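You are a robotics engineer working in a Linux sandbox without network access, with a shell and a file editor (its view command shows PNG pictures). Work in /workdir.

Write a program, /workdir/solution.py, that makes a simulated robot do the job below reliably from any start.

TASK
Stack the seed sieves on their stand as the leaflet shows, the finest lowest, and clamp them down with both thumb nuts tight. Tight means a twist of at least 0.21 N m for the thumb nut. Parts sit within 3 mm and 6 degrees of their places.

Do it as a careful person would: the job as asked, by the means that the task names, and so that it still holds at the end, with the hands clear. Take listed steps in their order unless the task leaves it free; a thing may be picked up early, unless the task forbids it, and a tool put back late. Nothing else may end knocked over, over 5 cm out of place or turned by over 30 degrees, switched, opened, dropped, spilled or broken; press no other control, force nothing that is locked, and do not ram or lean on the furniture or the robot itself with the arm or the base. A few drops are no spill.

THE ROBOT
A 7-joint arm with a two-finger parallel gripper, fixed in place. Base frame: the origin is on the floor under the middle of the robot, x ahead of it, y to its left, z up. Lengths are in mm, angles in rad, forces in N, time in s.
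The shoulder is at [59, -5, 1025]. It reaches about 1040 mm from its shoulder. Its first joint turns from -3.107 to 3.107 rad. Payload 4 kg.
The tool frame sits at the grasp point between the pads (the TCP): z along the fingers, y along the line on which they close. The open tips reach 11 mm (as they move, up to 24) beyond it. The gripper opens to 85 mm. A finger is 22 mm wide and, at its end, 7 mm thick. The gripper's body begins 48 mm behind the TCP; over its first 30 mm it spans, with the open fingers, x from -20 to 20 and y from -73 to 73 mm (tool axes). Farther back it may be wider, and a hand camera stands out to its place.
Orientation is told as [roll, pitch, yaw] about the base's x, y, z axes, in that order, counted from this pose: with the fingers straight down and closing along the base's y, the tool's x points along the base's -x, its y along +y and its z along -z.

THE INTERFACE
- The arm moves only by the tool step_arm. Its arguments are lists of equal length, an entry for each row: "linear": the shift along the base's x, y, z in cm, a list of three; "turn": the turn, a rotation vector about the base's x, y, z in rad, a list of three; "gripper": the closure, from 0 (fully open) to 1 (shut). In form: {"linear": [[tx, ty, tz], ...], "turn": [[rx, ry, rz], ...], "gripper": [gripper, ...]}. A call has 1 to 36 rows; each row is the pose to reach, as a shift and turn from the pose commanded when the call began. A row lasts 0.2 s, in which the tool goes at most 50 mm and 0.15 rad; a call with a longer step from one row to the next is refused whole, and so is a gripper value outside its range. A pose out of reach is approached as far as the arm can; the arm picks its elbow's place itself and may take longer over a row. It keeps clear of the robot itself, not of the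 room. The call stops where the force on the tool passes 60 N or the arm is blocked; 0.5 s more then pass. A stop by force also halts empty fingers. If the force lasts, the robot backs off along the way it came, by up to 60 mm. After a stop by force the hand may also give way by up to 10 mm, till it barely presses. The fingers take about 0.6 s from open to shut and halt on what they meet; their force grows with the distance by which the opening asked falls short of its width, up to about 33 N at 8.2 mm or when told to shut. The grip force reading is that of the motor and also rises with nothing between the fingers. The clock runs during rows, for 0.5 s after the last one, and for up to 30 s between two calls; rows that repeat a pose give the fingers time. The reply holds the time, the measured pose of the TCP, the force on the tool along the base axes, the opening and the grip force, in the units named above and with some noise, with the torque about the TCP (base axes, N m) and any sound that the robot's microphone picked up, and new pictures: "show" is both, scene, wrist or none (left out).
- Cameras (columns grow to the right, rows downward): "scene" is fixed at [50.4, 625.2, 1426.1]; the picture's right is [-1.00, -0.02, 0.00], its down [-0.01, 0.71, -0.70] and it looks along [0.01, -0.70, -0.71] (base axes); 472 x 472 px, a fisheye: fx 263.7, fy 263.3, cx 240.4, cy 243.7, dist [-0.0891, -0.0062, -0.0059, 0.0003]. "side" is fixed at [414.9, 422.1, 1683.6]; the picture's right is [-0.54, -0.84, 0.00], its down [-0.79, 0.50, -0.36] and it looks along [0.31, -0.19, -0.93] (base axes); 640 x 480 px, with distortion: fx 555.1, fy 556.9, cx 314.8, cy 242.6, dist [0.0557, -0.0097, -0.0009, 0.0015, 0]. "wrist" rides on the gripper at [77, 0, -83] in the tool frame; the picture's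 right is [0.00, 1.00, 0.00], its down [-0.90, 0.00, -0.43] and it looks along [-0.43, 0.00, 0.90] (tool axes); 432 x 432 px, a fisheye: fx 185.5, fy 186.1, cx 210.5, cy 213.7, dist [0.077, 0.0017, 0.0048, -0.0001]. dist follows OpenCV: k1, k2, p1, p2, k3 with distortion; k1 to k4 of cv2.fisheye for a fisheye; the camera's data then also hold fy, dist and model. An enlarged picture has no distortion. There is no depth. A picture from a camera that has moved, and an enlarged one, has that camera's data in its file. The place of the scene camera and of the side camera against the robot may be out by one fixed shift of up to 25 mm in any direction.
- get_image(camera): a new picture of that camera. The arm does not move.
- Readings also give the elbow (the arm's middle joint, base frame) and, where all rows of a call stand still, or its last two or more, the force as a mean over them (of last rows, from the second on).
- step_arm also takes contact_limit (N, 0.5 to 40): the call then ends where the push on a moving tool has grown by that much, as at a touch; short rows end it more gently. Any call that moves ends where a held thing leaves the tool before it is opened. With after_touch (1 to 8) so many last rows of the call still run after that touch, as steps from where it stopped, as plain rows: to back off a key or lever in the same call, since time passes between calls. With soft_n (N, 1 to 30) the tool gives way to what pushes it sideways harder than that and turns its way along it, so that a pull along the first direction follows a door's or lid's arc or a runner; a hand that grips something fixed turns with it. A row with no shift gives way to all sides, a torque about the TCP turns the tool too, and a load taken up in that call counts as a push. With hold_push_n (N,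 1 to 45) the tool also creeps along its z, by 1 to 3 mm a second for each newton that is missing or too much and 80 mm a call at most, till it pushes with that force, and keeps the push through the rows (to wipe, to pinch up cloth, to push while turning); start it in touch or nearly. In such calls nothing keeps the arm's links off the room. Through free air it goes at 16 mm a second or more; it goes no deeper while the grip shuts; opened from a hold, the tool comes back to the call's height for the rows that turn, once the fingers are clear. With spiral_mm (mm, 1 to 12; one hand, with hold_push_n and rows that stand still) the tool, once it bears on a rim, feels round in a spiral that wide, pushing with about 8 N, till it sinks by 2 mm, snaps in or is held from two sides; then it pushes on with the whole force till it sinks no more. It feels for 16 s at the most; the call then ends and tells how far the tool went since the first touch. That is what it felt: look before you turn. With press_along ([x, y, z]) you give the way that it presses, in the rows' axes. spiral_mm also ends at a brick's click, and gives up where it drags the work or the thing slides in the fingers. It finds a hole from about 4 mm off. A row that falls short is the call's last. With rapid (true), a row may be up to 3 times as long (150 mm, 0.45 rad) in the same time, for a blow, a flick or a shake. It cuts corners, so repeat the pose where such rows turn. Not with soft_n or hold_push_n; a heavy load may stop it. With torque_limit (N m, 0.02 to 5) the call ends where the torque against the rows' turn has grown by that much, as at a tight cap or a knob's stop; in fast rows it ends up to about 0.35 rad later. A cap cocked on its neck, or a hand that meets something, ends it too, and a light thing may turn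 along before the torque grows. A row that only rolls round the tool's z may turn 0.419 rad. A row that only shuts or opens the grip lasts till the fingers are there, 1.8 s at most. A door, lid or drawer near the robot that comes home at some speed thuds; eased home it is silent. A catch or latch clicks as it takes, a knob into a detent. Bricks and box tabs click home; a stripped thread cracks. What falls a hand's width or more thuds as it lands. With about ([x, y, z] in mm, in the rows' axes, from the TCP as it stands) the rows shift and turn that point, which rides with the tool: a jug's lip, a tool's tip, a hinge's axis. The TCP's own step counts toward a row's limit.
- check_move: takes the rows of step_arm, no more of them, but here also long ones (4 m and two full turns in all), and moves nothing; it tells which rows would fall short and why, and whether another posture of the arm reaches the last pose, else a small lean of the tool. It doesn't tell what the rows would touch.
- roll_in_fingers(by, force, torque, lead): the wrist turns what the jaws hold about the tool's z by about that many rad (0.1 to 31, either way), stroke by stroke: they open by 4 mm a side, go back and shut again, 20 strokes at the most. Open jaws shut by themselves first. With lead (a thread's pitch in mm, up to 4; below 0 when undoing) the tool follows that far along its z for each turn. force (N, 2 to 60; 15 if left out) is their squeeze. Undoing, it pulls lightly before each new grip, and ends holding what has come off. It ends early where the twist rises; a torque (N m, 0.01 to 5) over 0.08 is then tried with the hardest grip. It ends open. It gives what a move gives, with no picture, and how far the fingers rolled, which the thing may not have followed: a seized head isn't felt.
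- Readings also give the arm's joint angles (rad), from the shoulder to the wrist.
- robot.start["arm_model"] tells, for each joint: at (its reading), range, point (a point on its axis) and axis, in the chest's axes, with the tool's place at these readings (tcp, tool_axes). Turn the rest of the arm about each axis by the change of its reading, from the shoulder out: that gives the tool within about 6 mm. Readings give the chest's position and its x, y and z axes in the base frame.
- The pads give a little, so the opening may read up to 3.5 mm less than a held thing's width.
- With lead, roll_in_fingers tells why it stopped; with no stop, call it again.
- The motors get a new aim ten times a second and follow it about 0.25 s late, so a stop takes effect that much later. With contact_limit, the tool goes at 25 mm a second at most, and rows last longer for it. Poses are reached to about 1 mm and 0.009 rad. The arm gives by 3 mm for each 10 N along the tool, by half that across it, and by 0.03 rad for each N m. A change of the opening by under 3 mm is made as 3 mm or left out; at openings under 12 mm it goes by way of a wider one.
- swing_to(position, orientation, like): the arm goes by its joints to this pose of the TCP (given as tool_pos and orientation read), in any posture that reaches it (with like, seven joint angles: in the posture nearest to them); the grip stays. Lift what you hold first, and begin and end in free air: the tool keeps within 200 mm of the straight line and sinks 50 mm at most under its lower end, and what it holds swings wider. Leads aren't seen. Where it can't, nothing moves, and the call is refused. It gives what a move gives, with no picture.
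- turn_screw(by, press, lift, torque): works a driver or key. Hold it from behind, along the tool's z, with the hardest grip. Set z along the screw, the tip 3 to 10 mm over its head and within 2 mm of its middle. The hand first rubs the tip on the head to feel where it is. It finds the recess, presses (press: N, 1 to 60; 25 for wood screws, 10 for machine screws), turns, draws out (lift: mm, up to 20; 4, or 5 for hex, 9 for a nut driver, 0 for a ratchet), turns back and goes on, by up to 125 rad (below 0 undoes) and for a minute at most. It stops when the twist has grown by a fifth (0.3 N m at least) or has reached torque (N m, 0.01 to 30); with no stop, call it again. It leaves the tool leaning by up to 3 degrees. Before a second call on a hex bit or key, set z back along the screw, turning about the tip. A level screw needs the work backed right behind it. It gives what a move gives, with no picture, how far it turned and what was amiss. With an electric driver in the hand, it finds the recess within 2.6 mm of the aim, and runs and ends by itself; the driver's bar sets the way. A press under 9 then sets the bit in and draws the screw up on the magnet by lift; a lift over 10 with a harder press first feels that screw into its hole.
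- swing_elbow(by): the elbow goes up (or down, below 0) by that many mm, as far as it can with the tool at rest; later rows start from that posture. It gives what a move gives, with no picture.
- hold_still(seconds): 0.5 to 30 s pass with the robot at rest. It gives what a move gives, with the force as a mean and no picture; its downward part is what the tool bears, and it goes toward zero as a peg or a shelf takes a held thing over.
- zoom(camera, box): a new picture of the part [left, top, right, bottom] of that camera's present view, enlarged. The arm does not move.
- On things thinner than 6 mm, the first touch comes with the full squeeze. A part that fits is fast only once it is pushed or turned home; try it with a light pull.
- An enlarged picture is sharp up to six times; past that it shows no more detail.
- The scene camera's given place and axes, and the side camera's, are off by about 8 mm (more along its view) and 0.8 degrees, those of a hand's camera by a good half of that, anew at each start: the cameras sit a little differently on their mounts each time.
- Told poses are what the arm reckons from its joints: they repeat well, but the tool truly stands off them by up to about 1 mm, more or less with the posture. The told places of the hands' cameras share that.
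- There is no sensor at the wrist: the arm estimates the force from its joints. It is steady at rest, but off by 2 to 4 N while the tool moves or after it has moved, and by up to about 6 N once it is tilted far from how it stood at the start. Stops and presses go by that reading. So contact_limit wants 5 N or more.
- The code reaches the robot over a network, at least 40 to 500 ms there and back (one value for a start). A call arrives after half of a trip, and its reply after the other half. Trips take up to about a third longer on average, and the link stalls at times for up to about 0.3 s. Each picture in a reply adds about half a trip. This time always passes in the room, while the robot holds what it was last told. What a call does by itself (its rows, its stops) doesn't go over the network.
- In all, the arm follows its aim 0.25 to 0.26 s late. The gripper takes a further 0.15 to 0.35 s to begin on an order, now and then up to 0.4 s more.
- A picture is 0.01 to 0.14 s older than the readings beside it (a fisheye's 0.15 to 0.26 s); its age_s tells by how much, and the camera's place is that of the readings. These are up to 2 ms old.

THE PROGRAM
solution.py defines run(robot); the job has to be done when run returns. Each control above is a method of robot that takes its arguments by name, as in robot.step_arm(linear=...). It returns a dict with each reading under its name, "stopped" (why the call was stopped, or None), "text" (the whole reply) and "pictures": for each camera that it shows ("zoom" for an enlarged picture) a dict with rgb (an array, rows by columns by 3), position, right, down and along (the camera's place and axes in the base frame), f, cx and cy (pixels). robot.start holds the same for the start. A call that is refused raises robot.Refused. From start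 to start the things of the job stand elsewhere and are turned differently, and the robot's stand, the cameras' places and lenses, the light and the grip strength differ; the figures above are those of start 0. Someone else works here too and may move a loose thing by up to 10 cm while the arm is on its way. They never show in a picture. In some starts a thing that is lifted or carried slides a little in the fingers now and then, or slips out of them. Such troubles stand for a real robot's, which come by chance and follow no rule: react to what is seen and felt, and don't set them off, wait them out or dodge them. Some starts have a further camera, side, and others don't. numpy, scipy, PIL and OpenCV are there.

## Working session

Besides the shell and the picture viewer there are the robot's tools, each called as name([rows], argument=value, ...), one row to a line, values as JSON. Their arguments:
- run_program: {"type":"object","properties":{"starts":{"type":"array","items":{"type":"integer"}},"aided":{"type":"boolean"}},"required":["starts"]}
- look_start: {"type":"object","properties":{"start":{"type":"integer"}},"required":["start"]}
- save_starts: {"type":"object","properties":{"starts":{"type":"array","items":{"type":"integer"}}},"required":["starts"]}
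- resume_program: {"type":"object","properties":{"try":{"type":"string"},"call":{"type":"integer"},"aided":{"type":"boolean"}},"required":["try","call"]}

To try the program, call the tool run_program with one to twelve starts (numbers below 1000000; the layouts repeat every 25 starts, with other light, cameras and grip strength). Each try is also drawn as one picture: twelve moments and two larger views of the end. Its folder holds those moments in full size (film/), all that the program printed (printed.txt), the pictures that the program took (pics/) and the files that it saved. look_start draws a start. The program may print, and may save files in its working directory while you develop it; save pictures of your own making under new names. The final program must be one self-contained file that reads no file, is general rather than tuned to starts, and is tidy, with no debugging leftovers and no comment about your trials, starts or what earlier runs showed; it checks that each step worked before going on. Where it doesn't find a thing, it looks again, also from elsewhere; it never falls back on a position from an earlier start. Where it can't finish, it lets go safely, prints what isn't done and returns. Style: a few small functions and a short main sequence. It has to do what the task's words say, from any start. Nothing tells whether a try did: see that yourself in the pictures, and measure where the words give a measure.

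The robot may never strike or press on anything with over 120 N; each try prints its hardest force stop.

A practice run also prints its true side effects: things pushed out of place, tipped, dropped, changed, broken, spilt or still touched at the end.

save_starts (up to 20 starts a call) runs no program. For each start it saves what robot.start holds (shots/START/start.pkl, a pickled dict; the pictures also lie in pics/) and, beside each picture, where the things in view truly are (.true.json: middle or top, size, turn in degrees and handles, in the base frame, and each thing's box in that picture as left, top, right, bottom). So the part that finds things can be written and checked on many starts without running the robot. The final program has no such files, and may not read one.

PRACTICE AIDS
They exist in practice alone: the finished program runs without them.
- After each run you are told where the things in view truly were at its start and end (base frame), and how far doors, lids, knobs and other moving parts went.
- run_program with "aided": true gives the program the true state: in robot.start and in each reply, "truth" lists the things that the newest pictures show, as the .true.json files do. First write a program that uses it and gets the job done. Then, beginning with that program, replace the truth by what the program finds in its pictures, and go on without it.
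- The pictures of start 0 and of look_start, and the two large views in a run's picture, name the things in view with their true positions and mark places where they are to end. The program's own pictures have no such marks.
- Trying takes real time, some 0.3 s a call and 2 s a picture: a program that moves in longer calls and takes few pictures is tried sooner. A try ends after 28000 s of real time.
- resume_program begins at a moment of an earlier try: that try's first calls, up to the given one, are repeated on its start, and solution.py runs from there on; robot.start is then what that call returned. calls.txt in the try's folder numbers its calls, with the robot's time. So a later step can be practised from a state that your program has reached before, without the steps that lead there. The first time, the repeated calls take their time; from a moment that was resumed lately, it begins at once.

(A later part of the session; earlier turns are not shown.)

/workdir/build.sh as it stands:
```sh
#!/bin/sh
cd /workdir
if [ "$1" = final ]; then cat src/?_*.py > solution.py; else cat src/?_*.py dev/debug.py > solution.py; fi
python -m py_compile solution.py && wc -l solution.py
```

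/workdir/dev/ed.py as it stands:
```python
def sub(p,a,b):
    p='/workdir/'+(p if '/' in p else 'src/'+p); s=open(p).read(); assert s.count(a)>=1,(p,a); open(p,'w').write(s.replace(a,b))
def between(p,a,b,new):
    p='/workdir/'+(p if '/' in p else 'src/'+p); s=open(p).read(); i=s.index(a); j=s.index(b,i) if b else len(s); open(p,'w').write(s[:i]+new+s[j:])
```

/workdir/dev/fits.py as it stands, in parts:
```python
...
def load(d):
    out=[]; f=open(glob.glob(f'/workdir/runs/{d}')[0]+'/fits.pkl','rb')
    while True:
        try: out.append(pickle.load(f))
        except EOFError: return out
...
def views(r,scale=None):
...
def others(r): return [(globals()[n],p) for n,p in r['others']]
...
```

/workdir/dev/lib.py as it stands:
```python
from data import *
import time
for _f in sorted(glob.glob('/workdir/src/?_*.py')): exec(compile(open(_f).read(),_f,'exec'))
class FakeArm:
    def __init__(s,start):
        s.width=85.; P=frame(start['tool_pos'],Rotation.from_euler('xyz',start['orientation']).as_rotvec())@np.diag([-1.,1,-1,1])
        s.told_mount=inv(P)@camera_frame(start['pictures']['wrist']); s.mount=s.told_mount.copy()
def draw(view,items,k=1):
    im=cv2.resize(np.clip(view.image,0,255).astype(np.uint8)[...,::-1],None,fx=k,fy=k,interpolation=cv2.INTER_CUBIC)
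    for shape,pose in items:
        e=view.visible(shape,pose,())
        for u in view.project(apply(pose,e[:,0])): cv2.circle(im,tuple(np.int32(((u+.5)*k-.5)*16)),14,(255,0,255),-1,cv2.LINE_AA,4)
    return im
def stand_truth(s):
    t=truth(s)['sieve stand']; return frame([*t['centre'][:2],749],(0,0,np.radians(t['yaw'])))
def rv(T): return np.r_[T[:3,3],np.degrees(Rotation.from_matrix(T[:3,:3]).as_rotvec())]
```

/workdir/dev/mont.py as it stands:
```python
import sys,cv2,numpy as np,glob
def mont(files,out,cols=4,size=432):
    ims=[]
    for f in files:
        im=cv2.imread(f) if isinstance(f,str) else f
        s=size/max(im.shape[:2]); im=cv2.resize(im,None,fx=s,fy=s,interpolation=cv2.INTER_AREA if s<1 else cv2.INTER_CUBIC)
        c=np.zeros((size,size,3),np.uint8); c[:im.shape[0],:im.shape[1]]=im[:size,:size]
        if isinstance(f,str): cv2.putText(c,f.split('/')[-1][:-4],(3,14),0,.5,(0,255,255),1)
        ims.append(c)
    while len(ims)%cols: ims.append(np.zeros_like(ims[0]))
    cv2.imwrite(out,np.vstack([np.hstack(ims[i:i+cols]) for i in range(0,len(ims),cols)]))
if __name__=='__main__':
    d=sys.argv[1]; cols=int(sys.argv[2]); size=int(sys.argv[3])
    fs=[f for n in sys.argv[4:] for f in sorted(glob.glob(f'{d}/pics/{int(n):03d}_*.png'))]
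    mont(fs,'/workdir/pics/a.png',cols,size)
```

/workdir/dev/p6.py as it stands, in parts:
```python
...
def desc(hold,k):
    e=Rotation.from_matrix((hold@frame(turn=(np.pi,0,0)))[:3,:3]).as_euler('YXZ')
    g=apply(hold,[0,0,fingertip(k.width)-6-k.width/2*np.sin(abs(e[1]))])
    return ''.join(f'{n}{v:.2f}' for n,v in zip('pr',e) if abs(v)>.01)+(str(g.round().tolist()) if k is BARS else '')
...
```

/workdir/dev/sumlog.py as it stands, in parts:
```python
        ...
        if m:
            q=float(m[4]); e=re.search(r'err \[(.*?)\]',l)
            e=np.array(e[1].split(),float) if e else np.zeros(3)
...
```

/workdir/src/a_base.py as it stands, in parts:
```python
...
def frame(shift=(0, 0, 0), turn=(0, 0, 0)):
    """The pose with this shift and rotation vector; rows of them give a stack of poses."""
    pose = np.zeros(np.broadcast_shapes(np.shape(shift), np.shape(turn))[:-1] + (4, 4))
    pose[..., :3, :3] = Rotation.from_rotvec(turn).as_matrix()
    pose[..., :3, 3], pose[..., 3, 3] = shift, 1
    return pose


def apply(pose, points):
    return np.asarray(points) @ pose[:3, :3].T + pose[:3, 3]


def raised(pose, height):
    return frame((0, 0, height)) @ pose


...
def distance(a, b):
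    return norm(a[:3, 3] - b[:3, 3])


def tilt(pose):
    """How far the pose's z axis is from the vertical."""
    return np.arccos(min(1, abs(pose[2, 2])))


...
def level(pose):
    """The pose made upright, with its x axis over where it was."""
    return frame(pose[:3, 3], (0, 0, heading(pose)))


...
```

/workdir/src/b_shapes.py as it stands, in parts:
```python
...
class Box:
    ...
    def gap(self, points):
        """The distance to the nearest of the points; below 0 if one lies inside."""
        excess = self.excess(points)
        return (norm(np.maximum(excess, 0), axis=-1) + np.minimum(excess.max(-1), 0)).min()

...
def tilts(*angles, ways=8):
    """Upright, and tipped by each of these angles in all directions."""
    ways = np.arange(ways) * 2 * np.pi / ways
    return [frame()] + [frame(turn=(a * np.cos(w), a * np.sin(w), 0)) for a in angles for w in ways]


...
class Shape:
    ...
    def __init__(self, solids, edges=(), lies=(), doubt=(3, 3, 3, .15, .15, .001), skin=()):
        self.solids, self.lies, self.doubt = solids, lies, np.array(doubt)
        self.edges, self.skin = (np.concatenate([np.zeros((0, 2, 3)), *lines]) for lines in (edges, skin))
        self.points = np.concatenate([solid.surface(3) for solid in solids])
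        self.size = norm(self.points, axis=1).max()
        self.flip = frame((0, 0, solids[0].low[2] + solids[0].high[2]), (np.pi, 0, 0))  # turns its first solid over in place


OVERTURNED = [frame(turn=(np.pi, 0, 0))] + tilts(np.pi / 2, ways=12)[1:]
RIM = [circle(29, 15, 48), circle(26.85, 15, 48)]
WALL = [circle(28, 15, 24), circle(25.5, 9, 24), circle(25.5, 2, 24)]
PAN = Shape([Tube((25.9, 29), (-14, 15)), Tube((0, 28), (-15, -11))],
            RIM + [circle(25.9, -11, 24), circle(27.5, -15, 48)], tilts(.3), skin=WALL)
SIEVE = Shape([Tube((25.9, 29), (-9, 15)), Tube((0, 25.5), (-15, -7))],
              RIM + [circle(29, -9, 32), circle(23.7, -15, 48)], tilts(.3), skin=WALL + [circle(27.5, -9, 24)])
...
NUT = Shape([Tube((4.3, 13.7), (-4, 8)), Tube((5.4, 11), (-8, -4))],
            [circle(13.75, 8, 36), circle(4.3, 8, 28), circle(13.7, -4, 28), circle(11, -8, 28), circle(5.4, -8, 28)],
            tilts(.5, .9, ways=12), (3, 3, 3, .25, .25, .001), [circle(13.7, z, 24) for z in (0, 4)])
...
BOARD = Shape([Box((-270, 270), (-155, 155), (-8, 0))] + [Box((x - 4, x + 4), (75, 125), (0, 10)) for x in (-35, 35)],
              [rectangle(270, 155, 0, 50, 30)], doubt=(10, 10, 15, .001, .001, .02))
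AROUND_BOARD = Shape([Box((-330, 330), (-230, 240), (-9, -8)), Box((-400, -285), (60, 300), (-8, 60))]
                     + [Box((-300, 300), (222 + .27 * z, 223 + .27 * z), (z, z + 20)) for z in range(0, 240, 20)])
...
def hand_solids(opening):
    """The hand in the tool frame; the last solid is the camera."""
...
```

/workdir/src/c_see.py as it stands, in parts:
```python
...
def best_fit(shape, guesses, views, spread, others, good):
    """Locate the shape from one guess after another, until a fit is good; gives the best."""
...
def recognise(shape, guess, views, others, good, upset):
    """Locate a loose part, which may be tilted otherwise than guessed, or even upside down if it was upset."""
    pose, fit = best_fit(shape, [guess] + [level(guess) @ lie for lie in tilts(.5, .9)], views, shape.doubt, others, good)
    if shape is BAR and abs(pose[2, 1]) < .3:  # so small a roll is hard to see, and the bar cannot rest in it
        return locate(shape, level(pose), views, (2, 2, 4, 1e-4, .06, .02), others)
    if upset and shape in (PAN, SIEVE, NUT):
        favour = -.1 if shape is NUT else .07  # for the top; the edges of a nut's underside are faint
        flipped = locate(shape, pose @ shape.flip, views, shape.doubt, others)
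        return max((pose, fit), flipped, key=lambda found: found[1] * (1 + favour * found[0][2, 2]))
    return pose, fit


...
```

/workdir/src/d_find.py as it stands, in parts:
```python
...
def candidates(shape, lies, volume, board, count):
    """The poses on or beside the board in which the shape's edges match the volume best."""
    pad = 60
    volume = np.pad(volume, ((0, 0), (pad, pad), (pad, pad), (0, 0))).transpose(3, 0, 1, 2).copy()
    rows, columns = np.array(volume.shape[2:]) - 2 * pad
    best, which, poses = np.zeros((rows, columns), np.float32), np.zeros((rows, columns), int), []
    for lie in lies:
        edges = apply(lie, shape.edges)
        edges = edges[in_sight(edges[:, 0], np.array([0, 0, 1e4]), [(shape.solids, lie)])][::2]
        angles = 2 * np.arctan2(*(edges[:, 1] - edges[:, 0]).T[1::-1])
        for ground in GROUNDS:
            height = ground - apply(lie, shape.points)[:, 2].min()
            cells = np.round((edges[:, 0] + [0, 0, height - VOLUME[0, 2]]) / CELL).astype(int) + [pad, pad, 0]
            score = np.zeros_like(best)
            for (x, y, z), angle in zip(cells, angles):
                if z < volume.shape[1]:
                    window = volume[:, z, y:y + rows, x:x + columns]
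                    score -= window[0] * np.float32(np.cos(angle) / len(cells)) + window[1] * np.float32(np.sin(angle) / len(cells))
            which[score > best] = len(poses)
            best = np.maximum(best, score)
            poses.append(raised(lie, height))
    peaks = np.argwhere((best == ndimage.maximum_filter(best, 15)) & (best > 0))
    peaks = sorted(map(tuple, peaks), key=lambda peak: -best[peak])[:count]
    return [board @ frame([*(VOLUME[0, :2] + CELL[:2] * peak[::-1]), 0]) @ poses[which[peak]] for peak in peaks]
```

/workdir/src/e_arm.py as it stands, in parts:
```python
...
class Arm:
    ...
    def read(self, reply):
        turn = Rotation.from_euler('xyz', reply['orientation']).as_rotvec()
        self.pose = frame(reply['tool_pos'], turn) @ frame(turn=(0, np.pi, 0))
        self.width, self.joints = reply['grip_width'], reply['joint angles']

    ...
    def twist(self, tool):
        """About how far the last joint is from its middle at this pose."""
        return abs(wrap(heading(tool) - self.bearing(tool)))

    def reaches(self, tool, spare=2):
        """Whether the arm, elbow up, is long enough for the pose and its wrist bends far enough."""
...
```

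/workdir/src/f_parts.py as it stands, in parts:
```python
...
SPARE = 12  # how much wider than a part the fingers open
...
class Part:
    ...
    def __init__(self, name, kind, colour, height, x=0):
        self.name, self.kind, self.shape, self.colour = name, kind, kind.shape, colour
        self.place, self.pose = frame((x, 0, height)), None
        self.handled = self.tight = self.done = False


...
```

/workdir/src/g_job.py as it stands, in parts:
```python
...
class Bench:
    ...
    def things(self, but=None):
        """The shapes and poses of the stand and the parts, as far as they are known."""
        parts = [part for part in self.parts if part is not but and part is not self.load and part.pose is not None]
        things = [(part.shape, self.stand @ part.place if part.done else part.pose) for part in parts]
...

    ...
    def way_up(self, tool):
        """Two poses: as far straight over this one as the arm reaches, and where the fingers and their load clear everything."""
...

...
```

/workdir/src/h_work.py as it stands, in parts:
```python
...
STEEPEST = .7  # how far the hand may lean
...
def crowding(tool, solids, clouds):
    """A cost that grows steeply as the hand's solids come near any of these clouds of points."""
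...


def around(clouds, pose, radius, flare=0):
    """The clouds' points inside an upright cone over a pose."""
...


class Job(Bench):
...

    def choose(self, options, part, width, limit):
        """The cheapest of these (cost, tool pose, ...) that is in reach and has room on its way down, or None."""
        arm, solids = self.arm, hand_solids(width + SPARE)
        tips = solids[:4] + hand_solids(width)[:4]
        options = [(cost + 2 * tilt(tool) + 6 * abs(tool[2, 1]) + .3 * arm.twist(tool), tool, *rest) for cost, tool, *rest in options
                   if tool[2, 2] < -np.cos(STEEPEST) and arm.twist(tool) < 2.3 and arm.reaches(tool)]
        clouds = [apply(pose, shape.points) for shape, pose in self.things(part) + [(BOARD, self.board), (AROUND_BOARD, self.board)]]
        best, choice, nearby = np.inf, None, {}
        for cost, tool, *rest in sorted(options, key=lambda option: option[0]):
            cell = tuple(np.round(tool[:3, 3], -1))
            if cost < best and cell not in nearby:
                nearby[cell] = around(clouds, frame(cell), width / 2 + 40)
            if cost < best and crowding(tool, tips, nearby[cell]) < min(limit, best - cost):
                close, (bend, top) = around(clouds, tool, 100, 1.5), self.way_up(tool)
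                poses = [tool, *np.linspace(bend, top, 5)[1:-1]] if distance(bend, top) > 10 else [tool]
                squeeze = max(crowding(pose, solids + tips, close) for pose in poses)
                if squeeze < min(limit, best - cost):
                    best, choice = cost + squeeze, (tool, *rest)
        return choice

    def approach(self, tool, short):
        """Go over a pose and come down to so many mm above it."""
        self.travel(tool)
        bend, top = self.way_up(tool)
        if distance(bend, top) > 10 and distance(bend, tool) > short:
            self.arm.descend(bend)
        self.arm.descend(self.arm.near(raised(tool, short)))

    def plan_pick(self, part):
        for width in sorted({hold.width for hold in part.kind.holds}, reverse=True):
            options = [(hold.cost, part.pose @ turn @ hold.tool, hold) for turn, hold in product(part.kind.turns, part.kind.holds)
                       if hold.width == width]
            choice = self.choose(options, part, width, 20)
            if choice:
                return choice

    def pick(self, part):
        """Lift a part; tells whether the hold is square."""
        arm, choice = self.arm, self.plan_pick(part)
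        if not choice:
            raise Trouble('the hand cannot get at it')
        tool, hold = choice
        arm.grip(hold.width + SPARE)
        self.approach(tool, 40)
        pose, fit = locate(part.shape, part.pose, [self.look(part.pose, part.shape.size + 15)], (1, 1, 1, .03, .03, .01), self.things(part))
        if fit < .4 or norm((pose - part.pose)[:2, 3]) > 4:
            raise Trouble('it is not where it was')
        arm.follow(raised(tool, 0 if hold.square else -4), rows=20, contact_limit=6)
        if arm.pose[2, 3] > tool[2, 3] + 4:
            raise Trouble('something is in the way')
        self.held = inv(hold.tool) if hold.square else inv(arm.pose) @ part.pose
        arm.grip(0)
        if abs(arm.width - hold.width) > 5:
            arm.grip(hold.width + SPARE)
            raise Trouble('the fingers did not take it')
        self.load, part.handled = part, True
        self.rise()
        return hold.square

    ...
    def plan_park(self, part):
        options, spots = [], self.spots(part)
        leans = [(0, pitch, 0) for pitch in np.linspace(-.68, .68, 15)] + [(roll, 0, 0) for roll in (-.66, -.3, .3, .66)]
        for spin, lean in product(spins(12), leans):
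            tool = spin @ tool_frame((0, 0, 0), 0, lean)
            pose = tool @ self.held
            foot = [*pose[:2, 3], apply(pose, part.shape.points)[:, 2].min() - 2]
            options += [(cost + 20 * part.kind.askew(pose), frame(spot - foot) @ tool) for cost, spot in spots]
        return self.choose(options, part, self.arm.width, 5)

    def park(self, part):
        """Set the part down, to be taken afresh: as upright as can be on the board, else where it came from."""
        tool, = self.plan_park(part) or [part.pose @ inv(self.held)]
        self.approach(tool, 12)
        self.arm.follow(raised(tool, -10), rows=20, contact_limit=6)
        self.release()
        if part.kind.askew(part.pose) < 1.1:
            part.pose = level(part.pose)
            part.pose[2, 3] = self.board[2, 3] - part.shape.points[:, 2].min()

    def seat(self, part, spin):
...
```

```bash
cd /workdir/dev && export OMP_NUM_THREADS=1 OPENBLAS_NUM_THREADS=1 && sed -n '903p' ../runs/023_start8/all.txt | cut -c1-200 && cat > t.py <<'E'
from fits import *
import re
r=[r for r in load('023_start8') if r['i']==95][0]
l=open('/workdir/runs/023_start8/all.txt').read().splitlines()[902]
v=[np.array(x.replace(',',' ').split(),float) for x in re.findall(r'\[(.*?)\]',l)]
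tool=frame(v[1],Rotation.from_euler('xyz',v[2]).as_rotvec())@frame(turn=(0,np.pi,0))
S=hand_solids(40)
for dz in (30,0,-20,-40,-80):
    t=raised(tool,dz)
    print(dz,min((round(float(s.gap(apply(inv(t)@p,globals()[n].points))),1),n,i) for n,p in r['others'] for i,s in enumerate(S)))
E
python t.py
```

```text
903 2300.1 pick step_arm 5 [  -0.4    0.4 -153. ] [665.8, -78.7, 860.5] [-0.241, 0.559, 1.48] [-1.0, -1.0, -2.3] [-0.02, -0.15, -0.14] 40.0 [0.599, 0.951, 0.845, 1.445, -0.108, 0.768, -1.6] stopped in
30 (7.9, 'BAR', 6)
0 (-4.3, 'BAR', 6)
-20 (-1.2, 'BAR', 6)
-40 (2.8, 'BAR', 6)
-80 (3.6, 'STAND', 6)
```

```bash
cd /workdir && export OMP_NUM_THREADS=1 OPENBLAS_NUM_THREADS=1 && python - <<'E'
import sys; sys.path.insert(0,'dev')
from ed import *
sub('c_see.py',"""    pose, fit = best_fit(shape, [guess] + [level(guess) @ lie for lie in tilts(.5, .9)], views, shape.doubt, others, good)
""","""    guesses = [guess] + [level(guess) @ lie for lie in tilts(.5, .9)]
    if upset:
        guesses += [shape.resting(level(guess) @ lie, shape.bottom(guess)) for lie in [frame()] + OVERTURNED]
    pose, fit = best_fit(shape, guesses, views, shape.doubt, others, good)
""")
sub('b_shapes.py',"""# turns its first solid over in place
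""","""# turns its first solid over in place

    def bottom(self, pose):
        return apply(pose, self.points)[:, 2].min()

    def resting(self, pose, ground):
        \"\"\"The pose, raised or lowered until the thing rests at this height.\"\"\"
        return raised(pose, ground - self.bottom(pose))
""")
sub('d_find.py',"height = ground - apply(lie, shape.points)[:, 2].min()","height = ground - shape.bottom(lie)")
sub('h_work.py',"apply(pose, part.shape.points)[:, 2].min() - 2]","part.shape.bottom(pose) - 2]")
sub('h_work.py',"""            part.pose = level(part.pose)
            part.pose[2, 3] = self.board[2, 3] - part.shape.points[:, 2].min()
""","""            part.pose = part.shape.resting(level(part.pose), self.board[2, 3])
""")
between('h_work.py','    def choose(self','    def approach','''    def squeeze(self, tool, width, clouds, bound):
        """How crowded the hand is at a pose and on its way down to it; it stops counting at a bound."""
        solids = hand_solids(width + SPARE) + hand_solids(width)[:4]
        clouds, (bend, top), worst = around(clouds, tool, 100, 1.5), self.way_up(tool), 0
        for pose in [*np.linspace(tool, bend, 2 + int(distance(tool, bend) / 25)), *np.linspace(bend, top, 5)[1:-1]]:
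            if worst < bound:
                worst = max(worst, crowding(pose, solids, clouds))
        return worst

    def choose(self, options, part, width, limit):
        """The cheapest of these (cost, tool pose, ...) that is in reach and has room on its way down, or None."""
        arm, tips = self.arm, hand_solids(width + SPARE)[:4] + hand_solids(width)[:4]
        options = [(cost + 2 * tilt(tool) + 6 * abs(tool[2, 1]) + .3 * arm.twist(tool), tool, *rest) for cost, tool, *rest in options
                   if tool[2, 2] < -np.cos(STEEPEST) and arm.twist(tool) < 2.3 and arm.reaches(tool)]
        clouds = [apply(pose, shape.points) for shape, pose in self.things(part) + [(BOARD, self.board), (AROUND_BOARD, self.board)]]
        best, choice, nearby = np.inf, None, {}
        for cost, tool, *rest in sorted(options, key=lambda option: option[0]):
            cell, bound = tuple(np.round(tool[:3, 3], -1)), min(limit, best - cost)
            if bound > 0 and cell not in nearby:
                nearby[cell] = around(clouds, frame(cell), width / 2 + 40)
            if bound > 0 and crowding(tool, tips, nearby[cell]) < bound:
                squeeze = self.squeeze(tool, width, clouds, bound)
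                if squeeze < bound:
                    best, choice = cost + squeeze, (tool, *rest)
        return choice

''')
between('h_work.py','    def plan_pick(self','    def pick(self','''    def plan_pick(self, part):
        """The best way to take the part, shunning those that have failed."""
        for width in sorted({hold.width for hold in part.kind.holds}, reverse=True):
            options = [(part.pose @ turn @ hold.tool, hold) for turn, hold in product(part.kind.turns, part.kind.holds) if hold.width == width]
            options = [(hold.cost + 6 * sum(alike(tool, tried) for tried in part.tried), tool, hold) for tool, hold in options]
            choice = self.choose(options, part, width, 20)
            if choice:
                return choice

''')
sub('h_work.py',"""        tool, hold = choice
""","""        tool, hold = choice
        part.tried.append(tool)
""")
sub('h_work.py',"self.load, part.handled = part, True","self.load, part.handled, part.tried = part, True, []")
sub('f_parts.py',"self.place, self.pose = frame((x, 0, height)), None","self.place, self.pose, self.tried = frame((x, 0, height)), None, []")
sub('a_base.py',"def tilt(pose):",'''def alike(a, b):
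    return distance(a, b) < 12 and norm(a[:3, :3] - b[:3, :3]) < .4


def tilt(pose):''')
E
cd dev; cat > t.py <<'E'
from fits import *
from multiprocessing import Pool
R=[(d,r) for d,ii in (('023_start4',(74,76,78)),('023_start5',(71,73,75,77)),('023_start8',(78,89,95))) for r in load(d) if r['i'] in ii]
def one(k):
    d,r=R[k]; t=min([t for t in r['truth'] if t['name']=='thumb nut'],key=lambda t:norm(r['pose'][:3,3]-t['centre'])); t0=time.time()
    pose,q=recognise(NUT,r['guess'],views(r),others(r),.78,True)
    return f"{d} {r['i']} guess err {(r['guess'][:3,3]-t['centre']).round()} old {r['q']:.2f} -> {q:.2f} {(pose[:3,3]-t['centre']).round(1)} {pose[:3,2].round(2)} {time.time()-t0:.0f}s"
with Pool(2) as p: print('\n'.join(p.map(one,range(len(R)),1)))
E
python t.py; cat p6.py
```

```text
023_start4 74 guess err [-2. -1.  1.] old 0.42 -> 0.74 [ 0.7  0.3 -0.8] [-0.87  0.5  -0.  ] 8s
023_start4 76 guess err [-2.  1. -5.] old 0.41 -> 0.75 [ 0.3  0.6 -1.8] [-0.87  0.5  -0.  ] 8s
023_start4 78 guess err [-3.  2. -5.] old 0.42 -> 0.78 [ 0.4  0.1 -0.8] [-0.87  0.5  -0.  ] 5s
023_start5 71 guess err [-3. -3.  1.] old 0.35 -> 0.69 [ 0.   0.7 -1.5] [-1.   -0.   -0.01] 8s
023_start5 73 guess err [-4.  1. -3.] old 0.39 -> 0.61 [-0.2  1.2 -2.6] [-1.   -0.   -0.01] 8s
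023_start5 75 guess err [-1. -0. -7.] old 0.28 -> 0.80 [ 0.3  1.  -0. ] [-0.86 -0.52 -0.01] 6s
023_start5 77 guess err [-2. -1. -4.] old 0.34 -> 0.85 [ 0.2  0.7 -0.7] [-0.86 -0.52 -0.02] 6s
023_start8 78 guess err [-1. -4.  2.] old 0.86 -> 0.85 [ 0.2 -0.3 -1. ] [ 0.5  -0.86 -0.  ] 1s
023_start8 89 guess err [ 0. -1. -0.] old 0.84 -> 0.83 [-0.5 -0.9 -1. ] [-0. -1.  0.] 1s
023_start8 95 guess err [ 0. -1. -1.] old 0.84 -> 0.83 [-0.5 -0.4 -0.6] [-0.04  1.   -0.  ] 1s
from lib import *
cal=pickle.load(open('cal.pkl','rb')); P=pickle.load(open('p1.pkl','rb'))
class R:
    def __init__(s,start): s.start=start
def desc(hold,k):
    e=Rotation.from_matrix((hold@frame(turn=(np.pi,0,0)))[:3,:3]).as_euler('YXZ')
    g=apply(hold,[0,0,fingertip(k.width)-6-k.width/2*np.sin(abs(e[1]))])
    return ''.join(f'{n}{v:.2f}' for n,v in zip('pr',e) if abs(v)>.01)+(str(g.round().tolist()) if k is BARS else '')
def one(s):
    D=data(s); arm=Arm(R(D['start'])); job=Job(arm); job.board,job.stand,poses=P[s]; out=f'{s}:'; t=time.time(); T=truth(s)
    for p,q in zip(job.parts,poses): p.pose=q
    job.board[2,3]=job.stand[2,3]=749.3
    job.parts[6].pose[2,3]=T['clamp bar']['centre'][2]+.3
    for p in job.parts:
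        k=p.kind; out+=' '+p.name[:3]
        if p.kind is BARS:
            for x in STUDS:
                top=tool_frame(apply(job.stand,[x,0,215]),0)
                if not arm.reaches(top):
                    pull=arm.near(top,15)[:3,3]-top[:3,3]; pull*=min(1,45/norm(pull)); job.stand=frame(pull)@job.stand; out+=f'[pull {norm(pull):.0f} gap {min(min(so.gap(apply(inv(job.stand)@o.pose,o.shape.points)) for so in STAND.solids) for o in job.parts[6:]):.0f}]'
        for n in range(3):
            c=job.plan_pick(p)
            if not c: out+=' NOGRASP'; break
            tool,hold,flat=c; out+=f'({desc(hold,k)})' if desc(hold,k) else ''
            job.load,job.held=p,inv(hold); arm.pose=job.way_up(tool)[1]
            if flat and job.plan_seat(p): job.load=None; break
            c=job.plan_park(p)
            job.load=None
            if not c: out+=' NOPARK'; break
            out+=f'>park{np.degrees(tilt(c[0]@job.held)):.0f}'; p.pose=level(c[0]@job.held); p.pose[2,3]=job.board[2,3]-p.shape.points[:,2].min()
        p.done=True
    print(out,f'{time.time()-t:.0f}s',flush=True)
from multiprocessing import Pool
Pool(2).map(one,[int(a) for a in sys.argv[1:]] or STARTS,1)
```

```bash
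cd /workdir/dev && export OMP_NUM_THREADS=1 OPENBLAS_NUM_THREADS=1 && python - <<'E'
s=open('p6.py').read()
s=s.replace("def desc(hold,k):","def desc(hold,k,w):").replace("k.width","w")
s=s.replace("tool,hold,flat=c; out+=f'({desc(hold,k)})' if desc(hold,k) else ''","tool,H=c; hold,flat=H.tool,H.square; arm.width=H.width; out+=f'({desc(hold,k,H.width)})' if desc(hold,k,H.width) else ''")
s=s.replace("min(1,45/","min(1,42/")
open('p6.py','w').write(s)
E
timeout 578 python p6.py 2>&1 | sed 's/\.0,/,/g; s/\.0]/]/g' | cut -c1-230
```

```text
51: cat blu gre yel red(p-0.20) lid cla([0, 0, 3]) fir sec 6s
50: cat blu gre(p-0.50)>park1 yel red(p-0.30) lid cla([0, 0, 3]) fir sec 7s
53: cat blu gre(p-0.10) yel red(p-0.10) lid cla(r-0.46[0, 0, 3])>park27([0, 0, 3]) fir sec 7s
52: cat blu gre yel red lid cla(r-0.14[0, 1, 7])>park8([0, 0, 3]) fir sec 8s
54: cat blu gre yel red(p-0.10) lid cla([0, 0, 3]) fir sec 5s
55: cat blu gre yel red lid cla([0, 0, 3]) fir sec 6s
57: cat blu gre yel red lid cla([0, 0, 3]) fir sec(p-0.30) 7s
56: cat blu gre yel red lid cla(r-0.50[-20, 1, 5])>park29([0, 0, 3]) fir(p-0.30) sec 10s
58: cat blu gre yel red lid cla(p-0.60[-45, 0, 3]) fir sec(p-0.30) 5s
59: cat blu gre yel red lid cla([30, 0, 3]) fir sec 7s
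61: cat blu gre(p-0.20) yel red(p-0.10) lid cla(p-0.30[-1, 0, 5]) fir sec 6s
60: cat blu gre yel red(p-0.10) lid cla(r-0.66[0, 5, 5])>park38([0, 0, 3]) fir(p-0.20) sec(p0.10) 16s
62: cat blu gre yel red(p-0.20) lid cla(r-0.78[-40, 3, 6])>park45([0, 0, 3]) fir sec(p-0.20) 6s
63: cat blu gre yel red lid cla(p-0.20[-45, 0, 3]) fir sec 5s
64: cat blu gre yel red(p-0.20) lid cla(r0.10[0, 0, 3])>park6([0, 0, 3]) fir(p-0.20) sec 9s
66: cat blu gre yel red lid cla(p-0.50[-15, 0, 3]) fir sec 6s
65: cat blu gre yel red lid cla(r0.38[0, 0, 3])>park22([0, 0, 3]) fir sec(p0.30) 10s
69: cat blu gre yel red(p-0.10) lid cla([0, 0, 3]) fir sec 6s
70: cat blu gre yel red lid cla([0, 0, 3]) fir sec 5s
71: cat blu gre yel red(p-0.10) lid cla(p-0.20[-30, 0, 3]) fir sec 6s
67: cat blu gre yel red lid cla(r-0.22[0, 1, 9])>park13([0, 0, 3]) fir(p-0.10) sec 20s
73: cat blu gre yel red lid cla(p-0.10[-0, 0, 3]) fir sec 5s
72: cat blu gre yel red lid cla[pull 42 gap 74](r0.02[60, -0, 9])>park1([0, 0, 3]) fir sec 11s
74: cat blu gre(p-0.20) yel red(p-0.10) lid cla(p-0.20[-0, 0, 5]) fir sec(p0.30) 5s
```

```bash
cd /workdir && ./build.sh
```

```text
1258 solution.py
```

run_program(starts=[204,205,213,214,215,216,218,219,220,221,223,224], aided=true)

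```text
start 204: the program ran to its end; ended at 1154 s after 419 calls; force stops 0; side effects: none; picture: runs/024_start204/film.png
truly, at the start (base frame, mm): sieve stand middle [629.0, 140.0, 842.0], turned -90.0 degrees; catch pan middle [611.0, 285.0, 764.0], turned -177.0 degrees; blue sieve middle [723.0, -59.0, 764.0], turned 34.0 degrees; green sieve middle [491.0, 98.0, 764.0], turned -178.0 degrees; yellow sieve middle [571.0, -3.0, 764.0], turned -157.0 degrees; red sieve middle [719.0, 309.0, 764.0], turned -114.0 degrees; sieve lid middle [531.0, 240.0, 761.0], turned 11.0 degrees; clamp bar middle [761.0, 151.0, 763.0], turned -62.0 degrees; thumb nut middle [486.0, 370.0, 757.0], turned -49.0 degrees; thumb nut middle [573.0, -73.0, 757.0], turned -157.0 degrees; sieve board middle [639.0, 140.0, 750.0], turned -90.0 degrees
truly, at the end (base frame, mm): sieve stand middle [629.0, 140.0, 842.0], turned -90.0 degrees; catch pan middle [630.0, 140.0, 780.0], turned -175.0 degrees; blue sieve middle [630.0, 141.0, 804.0], turned 90.0 degrees; green sieve middle [631.0, 140.0, 828.0], turned -145.0 degrees; yellow sieve middle [630.0, 140.0, 852.0], turned -110.0 degrees; red sieve middle [631.0, 141.0, 876.0], turned -98.0 degrees; sieve lid middle [631.0, 141.0, 897.0], turned 21.0 degrees; clamp bar middle [629.0, 141.0, 916.0], turned 89.0 degrees; thumb nut middle [629.0, 84.0, 930.0], turned -109.0 degrees; thumb nut middle [629.0, 196.0, 930.0], turned -140.0 degrees; sieve board middle [639.0, 140.0, 750.0], turned -90.0 degrees
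The sieves are stacked and both thumb nuts are tight.

start 205: the program ran to its end; ended at 1251 s after 505 calls; force stops 0; side effects: none; picture: runs/024_start205/film.png
truly, at the start (base frame, mm): sieve stand middle [556.0, 115.0, 842.0], turned 180.0 degrees; catch pan middle [498.0, 276.0, 764.0], turned -90.0 degrees; blue sieve middle [630.0, -94.0, 764.0], turned -123.0 degrees; green sieve middle [539.0, 408.0, 764.0], turned 85.0 degrees; yellow sieve middle [498.0, 6.0, 764.0], turned -90.0 degrees; red sieve middle [611.0, 314.0, 764.0], turned 4.0 degrees; sieve lid middle [603.0, 6.0, 761.0], turned -90.0 degrees; clamp bar middle [440.0, 59.0, 755.0], turned -94.0 degrees; thumb nut middle [620.0, 404.0, 757.0], turned 33.0 degrees; thumb nut middle [507.0, -51.0, 757.0], turned -96.0 degrees
truly, at the end (base frame, mm): sieve stand middle [556.0, 115.0, 842.0], turned 180.0 degrees; catch pan middle [555.0, 115.0, 780.0], turned -80.0 degrees; blue sieve middle [555.0, 115.0, 804.0], turned -72.0 degrees; green sieve middle [555.0, 115.0, 828.0], turned 85.0 degrees; yellow sieve middle [554.0, 115.0, 852.0], turned -48.0 degrees; red sieve middle [554.0, 115.0, 876.0], turned -18.0 degrees; sieve lid middle [555.0, 115.0, 897.0], turned -74.0 degrees; clamp bar middle [555.0, 115.0, 916.0], turned 180.0 degrees; thumb nut middle [500.0, 115.0, 930.0], turned 6.0 degrees; thumb nut middle [612.0, 115.0, 930.0], turned -137.0 degrees; sieve board middle [583.0, 141.0, 750.0], turned -90.0 degrees
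second thumb nut: it is not where it was
The sieves are stacked and both thumb nuts are tight.

start 213: the program ran to its end; ended at 1122 s after 434 calls; force stops 0; side effects: none; picture: runs/024_start213/film.png
truly, at the start (base frame, mm): sieve stand middle [539.0, 247.0, 842.0], turned -45.0 degrees; catch pan middle [406.0, 310.0, 764.0], turned 137.0 degrees; blue sieve middle [740.0, 119.0, 764.0], turned 38.0 degrees; green sieve middle [266.0, 327.0, 764.0], turned -135.0 degrees; yellow sieve middle [573.0, 75.0, 764.0], turned 59.0 degrees; red sieve middle [425.0, 428.0, 764.0], turned 145.0 degrees; sieve lid middle [611.0, 148.0, 761.0], turned -43.0 degrees; clamp bar middle [653.0, 338.0, 762.0], turned 149.0 degrees; thumb nut middle [504.0, 461.0, 757.0], turned -151.0 degrees; thumb nut middle [661.0, 87.0, 757.0], turned -18.0 degrees; fleece middle [392.0, 640.0, 757.0], its own corners [[494.0, 606.0, 741.0], [456.0, 715.0, 742.0], [306.0, 626.0, 741.0], [354.0, 517.0, 741.0]], 28% lying open
truly, at the end (base frame, mm): sieve stand middle [538.0, 247.0, 842.0], turned -45.0 degrees; catch pan middle [539.0, 248.0, 780.0], turned 88.0 degrees; blue sieve middle [539.0, 247.0, 804.0], turned -10.0 degrees; green sieve middle [539.0, 248.0, 828.0], turned 163.0 degrees; yellow sieve middle [539.0, 248.0, 852.0], turned 34.0 degrees; red sieve middle [539.0, 248.0, 876.0], turned 54.0 degrees; sieve lid middle [539.0, 247.0, 897.0], turned -26.0 degrees; clamp bar middle [539.0, 248.0, 916.0], turned 135.0 degrees; thumb nut middle [498.0, 286.0, 930.0], turned -176.0 degrees; thumb nut middle [578.0, 208.0, 930.0], turned 37.0 degrees; sieve board middle [546.0, 254.0, 750.0], turned -45.0 degrees
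The sieves are stacked and both thumb nuts are tight.

start 214: the program ran to its end; ended at 1435 s after 562 calls; force stops 0; side effects: none; picture: runs/024_start214/film.png
truly, at the start (base frame, mm): sieve stand middle [679.0, 140.0, 842.0], turned -90.0 degrees; catch pan middle [646.0, 283.0, 764.0], turned 2.0 degrees; blue sieve middle [598.0, -38.0, 764.0], turned 33.0 degrees; green sieve middle [521.0, 408.0, 762.0], turned -119.0 degrees; yellow sieve middle [577.0, 98.0, 764.0], turned -10.0 degrees; red sieve middle [759.0, 317.0, 764.0], turned 158.0 degrees; sieve lid middle [709.0, 5.0, 761.0], turned -90.0 degrees; clamp bar middle [820.0, 69.0, 762.0], turned -81.0 degrees; thumb nut middle [567.0, 178.0, 757.0], turned 48.0 degrees; thumb nut middle [688.0, -90.0, 757.0], turned 133.0 degrees; sieve board middle [689.0, 140.0, 750.0], turned -90.0 degrees
truly, at the end (base frame, mm): sieve stand middle [679.0, 140.0, 842.0], turned -90.0 degrees; catch pan middle [679.0, 141.0, 780.0], turned 21.0 degrees; blue sieve middle [679.0, 141.0, 804.0], turned 80.0 degrees; green sieve middle [679.0, 141.0, 828.0], turned -76.0 degrees; yellow sieve middle [679.0, 142.0, 852.0], turned 38.0 degrees; red sieve middle [679.0, 141.0, 876.0], turned -174.0 degrees; sieve lid middle [679.0, 141.0, 897.0], turned -41.0 degrees; clamp bar middle [678.0, 141.0, 916.0], turned 90.0 degrees; thumb nut middle [679.0, 84.0, 930.0], turned 20.0 degrees; thumb nut middle [679.0, 196.0, 930.0], turned 164.0 degrees; sieve board middle [689.0, 140.0, 750.0], turned -90.0 degrees
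catch pan: it sits badly in the fingers
yellow sieve: it is not where it was
The sieves are stacked and both thumb nuts are tight.

start 215: the program ran to its end; ended at 1307 s after 516 calls; force stops 0; side effects: none; picture: runs/024_start215/film.png
truly, at the start (base frame, mm): sieve stand middle [225.0, -523.0, 842.0], turned -135.0 degrees; catch pan middle [218.0, -381.0, 764.0], turned -173.0 degrees; blue sieve middle [94.0, -588.0, 764.0], turned 42.0 degrees; green sieve middle [87.0, -462.0, 764.0], turned -39.0 degrees; yellow sieve middle [39.0, -686.0, 764.0], turned 112.0 degrees; red sieve middle [416.0, -418.0, 764.0], turned 22.0 degrees; sieve lid middle [151.0, -639.0, 761.0], turned -135.0 degrees; clamp bar middle [287.0, -665.0, 760.0], turned -146.0 degrees; thumb nut middle [453.0, -538.0, 755.0], turned -84.0 degrees; thumb nut middle [13.0, -597.0, 757.0], turned 131.0 degrees; sieve board middle [233.0, -530.0, 750.0], turned -135.0 degrees
truly, at the end (base frame, mm): sieve stand middle [225.0, -522.0, 842.0], turned -135.0 degrees; catch pan middle [226.0, -523.0, 780.0], turned 146.0 degrees; blue sieve middle [225.0, -523.0, 804.0], turned 35.0 degrees; green sieve middle [225.0, -523.0, 828.0], turned -42.0 degrees; yellow sieve middle [225.0, -522.0, 852.0], turned 113.0 degrees; red sieve middle [225.0, -522.0, 876.0], turned -8.0 degrees; sieve lid middle [225.0, -523.0, 897.0], turned -140.0 degrees; clamp bar middle [225.0, -523.0, 916.0], turned -135.0 degrees; thumb nut middle [185.0, -562.0, 930.0], turned -134.0 degrees; thumb nut middle [265.0, -483.0, 930.0], turned 154.0 degrees; sieve board middle [233.0, -530.0, 750.0], turned -135.0 degrees
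clamp bar: stopped in row 5: the held thing left the tool; the commanded pose is now the measured one
The sieves are stacked and both thumb nuts are tight.

start 216: the program ran to its end; ended at 1162 s after 448 calls; force stops 0; side effects: none; picture: runs/024_start216/film.png
truly, at the start (base frame, mm): sieve stand middle [532.0, 308.0, 842.0], turned -46.0 degrees; catch pan middle [348.0, 349.0, 764.0], turned -178.0 degrees; blue sieve middle [704.0, 158.0, 764.0], turned -161.0 degrees; green sieve middle [323.0, 492.0, 763.0], turned -72.0 degrees; yellow sieve middle [518.0, 180.0, 764.0], turned -146.0 degrees; red sieve middle [470.0, 450.0, 764.0], turned -46.0 degrees; sieve lid middle [665.0, 248.0, 761.0], turned -150.0 degrees; clamp bar middle [654.0, 422.0, 755.0], turned -29.0 degrees; thumb nut middle [445.0, 541.0, 757.0], turned -4.0 degrees; thumb nut middle [616.0, 105.0, 757.0], turned -143.0 degrees; sieve board middle [539.0, 315.0, 750.0], turned -46.0 degrees
truly, at the end (base frame, mm): sieve stand middle [532.0, 308.0, 842.0], turned -46.0 degrees; catch pan middle [532.0, 308.0, 780.0], turned 131.0 degrees; blue sieve middle [533.0, 308.0, 804.0], turned 180.0 degrees; green sieve middle [533.0, 309.0, 828.0], turned 159.0 degrees; yellow sieve middle [533.0, 309.0, 852.0], turned -160.0 degrees; red sieve middle [533.0, 309.0, 876.0], turned -93.0 degrees; sieve lid middle [532.0, 309.0, 897.0], turned 159.0 degrees; clamp bar middle [532.0, 308.0, 916.0], turned -46.0 degrees; thumb nut middle [571.0, 268.0, 930.0], turned 31.0 degrees; thumb nut middle [493.0, 348.0, 930.0], turned -134.0 degrees; sieve board middle [539.0, 315.0, 750.0], turned -46.0 degrees
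The sieves are stacked and both thumb nuts are tight.

start 218: the program ran to its end; ended at 1133 s after 417 calls; force stops 0; side effects: none; picture: runs/024_start218/film.png
truly, at the start (base frame, mm): sieve stand middle [629.0, 190.0, 842.0], turned -90.0 degrees; catch pan middle [528.0, 357.0, 764.0], turned 7.0 degrees; blue sieve middle [680.0, -51.0, 764.0], turned 84.0 degrees; green sieve middle [514.0, 245.0, 764.0], turned -180.0 degrees; yellow sieve middle [531.0, 12.0, 764.0], turned 165.0 degrees; red sieve middle [645.0, 326.0, 764.0], turned -131.0 degrees; sieve lid middle [722.0, 46.0, 761.0], turned 135.0 degrees; clamp bar middle [755.0, 213.0, 765.0], turned 110.0 degrees; thumb nut middle [550.0, 434.0, 757.0], turned -99.0 degrees; thumb nut middle [534.0, -64.0, 757.0], turned 93.0 degrees
truly, at the end (base frame, mm): sieve stand middle [629.0, 190.0, 842.0], turned -90.0 degrees; catch pan middle [630.0, 191.0, 780.0], turned 12.0 degrees; blue sieve middle [631.0, 190.0, 804.0], turned 126.0 degrees; green sieve middle [630.0, 191.0, 828.0], turned -163.0 degrees; yellow sieve middle [630.0, 191.0, 852.0], turned -146.0 degrees; red sieve middle [631.0, 191.0, 876.0], turned -124.0 degrees; sieve lid middle [631.0, 190.0, 897.0], turned 158.0 degrees; clamp bar middle [630.0, 191.0, 916.0], turned -90.0 degrees; thumb nut middle [629.0, 246.0, 930.0], turned -122.0 degrees; thumb nut middle [629.0, 134.0, 930.0], turned 108.0 degrees; sieve board middle [639.0, 190.0, 750.0], turned -90.0 degrees
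The sieves are stacked and both thumb nuts are tight.

start 219: the program ran to its end; ended at 1168 s after 416 calls; force stops 0; side effects: none; picture: runs/024_start219/film.png
truly, at the start (base frame, mm): sieve stand middle [629.0, 190.0, 842.0], turned -90.0 degrees; catch pan middle [562.0, 318.0, 764.0], turned -179.0 degrees; blue sieve middle [530.0, 86.0, 764.0], turned 94.0 degrees; green sieve middle [580.0, 437.0, 764.0], turned -6.0 degrees; yellow sieve middle [531.0, 178.0, 764.0], turned -91.0 degrees; red sieve middle [691.0, 369.0, 764.0], turned 96.0 degrees; sieve lid middle [659.0, 55.0, 761.0], turned -90.0 degrees; clamp bar middle [787.0, 68.0, 755.0], turned 117.0 degrees; thumb nut middle [486.0, 375.0, 757.0], turned 90.0 degrees; thumb nut middle [603.0, -4.0, 757.0], turned -9.0 degrees; clear tube middle [726.0, -225.0, 806.0], turned -90.0 degrees; walnut peg middle [748.0, -285.0, 790.0], turned -90.0 degrees; clear tube middle [786.0, -225.0, 806.0], turned -90.0 degrees; clear tube middle [846.0, -225.0, 806.0], turned -90.0 degrees
truly, at the end (base frame, mm): sieve stand middle [630.0, 191.0, 842.0], turned -90.0 degrees; catch pan middle [631.0, 191.0, 780.0], turned -162.0 degrees; blue sieve middle [631.0, 190.0, 804.0], turned 132.0 degrees; green sieve middle [632.0, 191.0, 828.0], turned 4.0 degrees; yellow sieve middle [631.0, 191.0, 852.0], turned -62.0 degrees; red sieve middle [631.0, 191.0, 876.0], turned 116.0 degrees; sieve lid middle [632.0, 191.0, 897.0], turned -41.0 degrees; clamp bar middle [629.0, 192.0, 916.0], turned -91.0 degrees; thumb nut middle [630.0, 247.0, 930.0], turned 71.0 degrees; thumb nut middle [630.0, 135.0, 930.0], turned -8.0 degrees; sieve board middle [639.0, 190.0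, 750.0], turned -90.0 degrees
The sieves are stacked and both thumb nuts are tight.

start 220: the program ran to its end; ended at 1362 s after 761 calls; force stops 0; side effects: none; picture: runs/024_start220/film.png
truly, at the start (base frame, mm): sieve stand middle [495.0, 18.0, 842.0], turned -161.0 degrees; catch pan middle [570.0, 160.0, 764.0], turned 170.0 degrees; blue sieve middle [507.0, -184.0, 764.0], turned 101.0 degrees; green sieve middle [487.0, 295.0, 764.0], turned 124.0 degrees; yellow sieve middle [517.0, -95.0, 764.0], turned -90.0 degrees; red sieve middle [662.0, 175.0, 764.0], turned -60.0 degrees; sieve lid middle [652.0, -65.0, 761.0], turned -51.0 degrees; clamp bar middle [753.0, -13.0, 755.0], turned -76.0 degrees; thumb nut middle [689.0, 250.0, 757.0], turned -113.0 degrees; thumb nut middle [587.0, -166.0, 757.0], turned -131.0 degrees; sieve board middle [602.0, 40.0, 750.0], turned -90.0 degrees
truly, at the end (base frame, mm): sieve stand middle [495.0, 18.0, 842.0], turned -161.0 degrees; catch pan middle [495.0, 18.0, 780.0], turned 127.0 degrees; blue sieve middle [495.0, 18.0, 804.0], turned 102.0 degrees; green sieve middle [495.0, 19.0, 828.0], turned 76.0 degrees; yellow sieve middle [495.0, 18.0, 852.0], turned -69.0 degrees; red sieve middle [496.0, 18.0, 876.0], turned -83.0 degrees; sieve lid middle [496.0, 18.0, 897.0], turned -38.0 degrees; clamp bar middle [495.0, 18.0, 916.0], turned 19.0 degrees; thumb nut middle [710.0, 341.0, 749.0], turned 51.0 degrees; thumb nut middle [442.0, 0.0, 930.0], turned -122.0 degrees; sieve board middle [602.0, 40.0, 750.0], turned -90.0 degrees
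first thumb nut: stopped in row 5: the held thing left the tool; the commanded pose is now the measured one
second thumb nut: the hand cannot get at it
second thumb nut: the hand cannot get at it
second thumb nut: the hand cannot get at it
second thumb nut: the hand cannot get at it
second thumb nut: the hand cannot get at it
second thumb nut: the hand cannot get at it
second thumb nut: the hand cannot get at it
second thumb nut: the hand cannot get at it
second thumb nut: the hand cannot get at it
second thumb nut: the hand cannot get at it
Stopped: the second thumb nut did not get to its place. Not done: second thumb nut

start 221: the program ran to its end; ended at 1142 s after 419 calls; force stops 0; side effects: none; picture: runs/024_start221/film.png
truly, at the start (base frame, mm): sieve stand middle [679.0, 140.0, 842.0], turned -90.0 degrees; catch pan middle [652.0, 297.0, 764.0], turned 62.0 degrees; blue sieve middle [683.0, -100.0, 764.0], turned 163.0 degrees; green sieve middle [521.0, 293.0, 762.0], turned 107.0 degrees; yellow sieve middle [663.0, -17.0, 764.0], turned -176.0 degrees; red sieve middle [746.0, 267.0, 764.0], turned -9.0 degrees; sieve lid middle [748.0, 9.0, 761.0], turned -39.0 degrees; clamp bar middle [818.0, 187.0, 763.0], turned 17.0 degrees; thumb nut middle [572.0, 180.0, 757.0], turned 55.0 degrees; thumb nut middle [595.0, -61.0, 757.0], turned 115.0 degrees; sieve board middle [689.0, 140.0, 750.0], turned -90.0 degrees
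truly, at the end (base frame, mm): sieve stand middle [679.0, 140.0, 842.0], turned -90.0 degrees; catch pan middle [680.0, 141.0, 780.0], turned 68.0 degrees; blue sieve middle [680.0, 141.0, 804.0], turned -136.0 degrees; green sieve middle [680.0, 141.0, 828.0], turned 157.0 degrees; yellow sieve middle [680.0, 141.0, 852.0], turned -128.0 degrees; red sieve middle [679.0, 140.0, 876.0], turned 20.0 degrees; sieve lid middle [680.0, 140.0, 897.0], turned -22.0 degrees; clamp bar middle [680.0, 141.0, 916.0], turned 90.0 degrees; thumb nut middle [679.0, 196.0, 930.0], turned 36.0 degrees; thumb nut middle [679.0, 84.0, 930.0], turned 123.0 degrees; sieve board middle [689.0, 140.0, 750.0], turned -90.0 degrees
The sieves are stacked and both thumb nuts are tight.

start 223: the program ran to its end; ended at 1189 s after 615 calls; force stops 0; side effects: none; picture: runs/024_start223/film.png
truly, at the start (base frame, mm): sieve stand middle [629.0, 190.0, 842.0], turned -90.0 degrees; catch pan middle [527.0, 239.0, 764.0], turned -15.0 degrees; blue sieve middle [648.0, -33.0, 764.0], turned 1.0 degrees; green sieve middle [545.0, 415.0, 764.0], turned -23.0 degrees; yellow sieve middle [554.0, 55.0, 764.0], turned -90.0 degrees; red sieve middle [684.0, 335.0, 764.0], turned -90.0 degrees; sieve lid middle [677.0, 65.0, 761.0], turned 85.0 degrees; clamp bar middle [762.0, 167.0, 764.0], turned 29.0 degrees; thumb nut middle [486.0, 337.0, 757.0], turned 122.0 degrees; thumb nut middle [536.0, -12.0, 757.0], turned 176.0 degrees; clear tube middle [726.0, -225.0, 806.0], turned -90.0 degrees; walnut peg middle [748.0, -285.0, 790.0], turned -90.0 degrees; clear tube middle [786.0, -225.0, 806.0], turned -90.0 degrees
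truly, at the end (base frame, mm): sieve stand middle [629.0, 190.0, 842.0], turned -90.0 degrees; catch pan middle [629.0, 191.0, 780.0], turned -11.0 degrees; blue sieve middle [630.0, 191.0, 804.0], turned 43.0 degrees; green sieve middle [629.0, 191.0, 828.0], turned -12.0 degrees; yellow sieve middle [629.0, 191.0, 852.0], turned -59.0 degrees; red sieve middle [628.0, 191.0, 876.0], turned -80.0 degrees; sieve lid middle [628.0, 191.0, 897.0], turned 129.0 degrees; clamp bar middle [762.0, 167.0, 764.0], turned 29.0 degrees; thumb nut middle [486.0, 337.0, 757.0], turned 122.0 degrees; thumb nut middle [536.0, -12.0, 757.0], turned 176.0 degrees; sieve board middle [639.0, 190.0, 750.0], turned -90.0 degrees
clamp bar: the hand cannot get at it
clamp bar: the hand cannot get at it
clamp bar: the hand cannot get at it
clamp bar: the hand cannot get at it
clamp bar: the hand cannot get at it
clamp bar: the hand cannot get at it
clamp bar: the hand cannot get at it
clamp bar: the hand cannot get at it
clamp bar: the hand cannot get at it
clamp bar: the hand cannot get at it
Stopped: the clamp bar did not get to its place. Not done: clamp bar, first thumb nut, second thumb nut

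start 224: the program ran to its end; ended at 1141 s after 422 calls; force stops 0; side effects: none; picture: runs/024_start224/film.png
truly, at the start (base frame, mm): sieve stand middle [616.0, 248.0, 842.0], turned 24.0 degrees; catch pan middle [526.0, 392.0, 764.0], turned 131.0 degrees; blue sieve middle [531.0, 9.0, 764.0], turned -104.0 degrees; green sieve middle [635.0, 489.0, 764.0], turned -38.0 degrees; yellow sieve middle [554.0, 105.0, 764.0], turned -90.0 degrees; red sieve middle [684.0, 385.0, 764.0], turned -90.0 degrees; sieve lid middle [659.0, 105.0, 761.0], turned -90.0 degrees; clamp bar middle [789.0, 248.0, 755.0], turned -98.0 degrees; thumb nut middle [475.0, 508.0, 755.0], turned -6.0 degrees; thumb nut middle [607.0, 27.0, 757.0], turned 146.0 degrees
truly, at the end (base frame, mm): sieve stand middle [616.0, 248.0, 842.0], turned 24.0 degrees; catch pan middle [617.0, 248.0, 780.0], turned 77.0 degrees; blue sieve middle [618.0, 247.0, 804.0], turned -122.0 degrees; green sieve middle [617.0, 248.0, 828.0], turned -93.0 degrees; yellow sieve middle [617.0, 248.0, 852.0], turned -78.0 degrees; red sieve middle [617.0, 248.0, 876.0], turned -101.0 degrees; sieve lid middle [617.0, 247.0, 897.0], turned -79.0 degrees; clamp bar middle [617.0, 247.0, 916.0], turned -156.0 degrees; thumb nut middle [667.0, 271.0, 930.0], turned 99.0 degrees; thumb nut middle [565.0, 225.0, 930.0], turned 165.0 degrees; sieve board middle [639.0, 240.0, 750.0], turned -90.0 degrees
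The sieves are stacked and both thumb nuts are tight.
```

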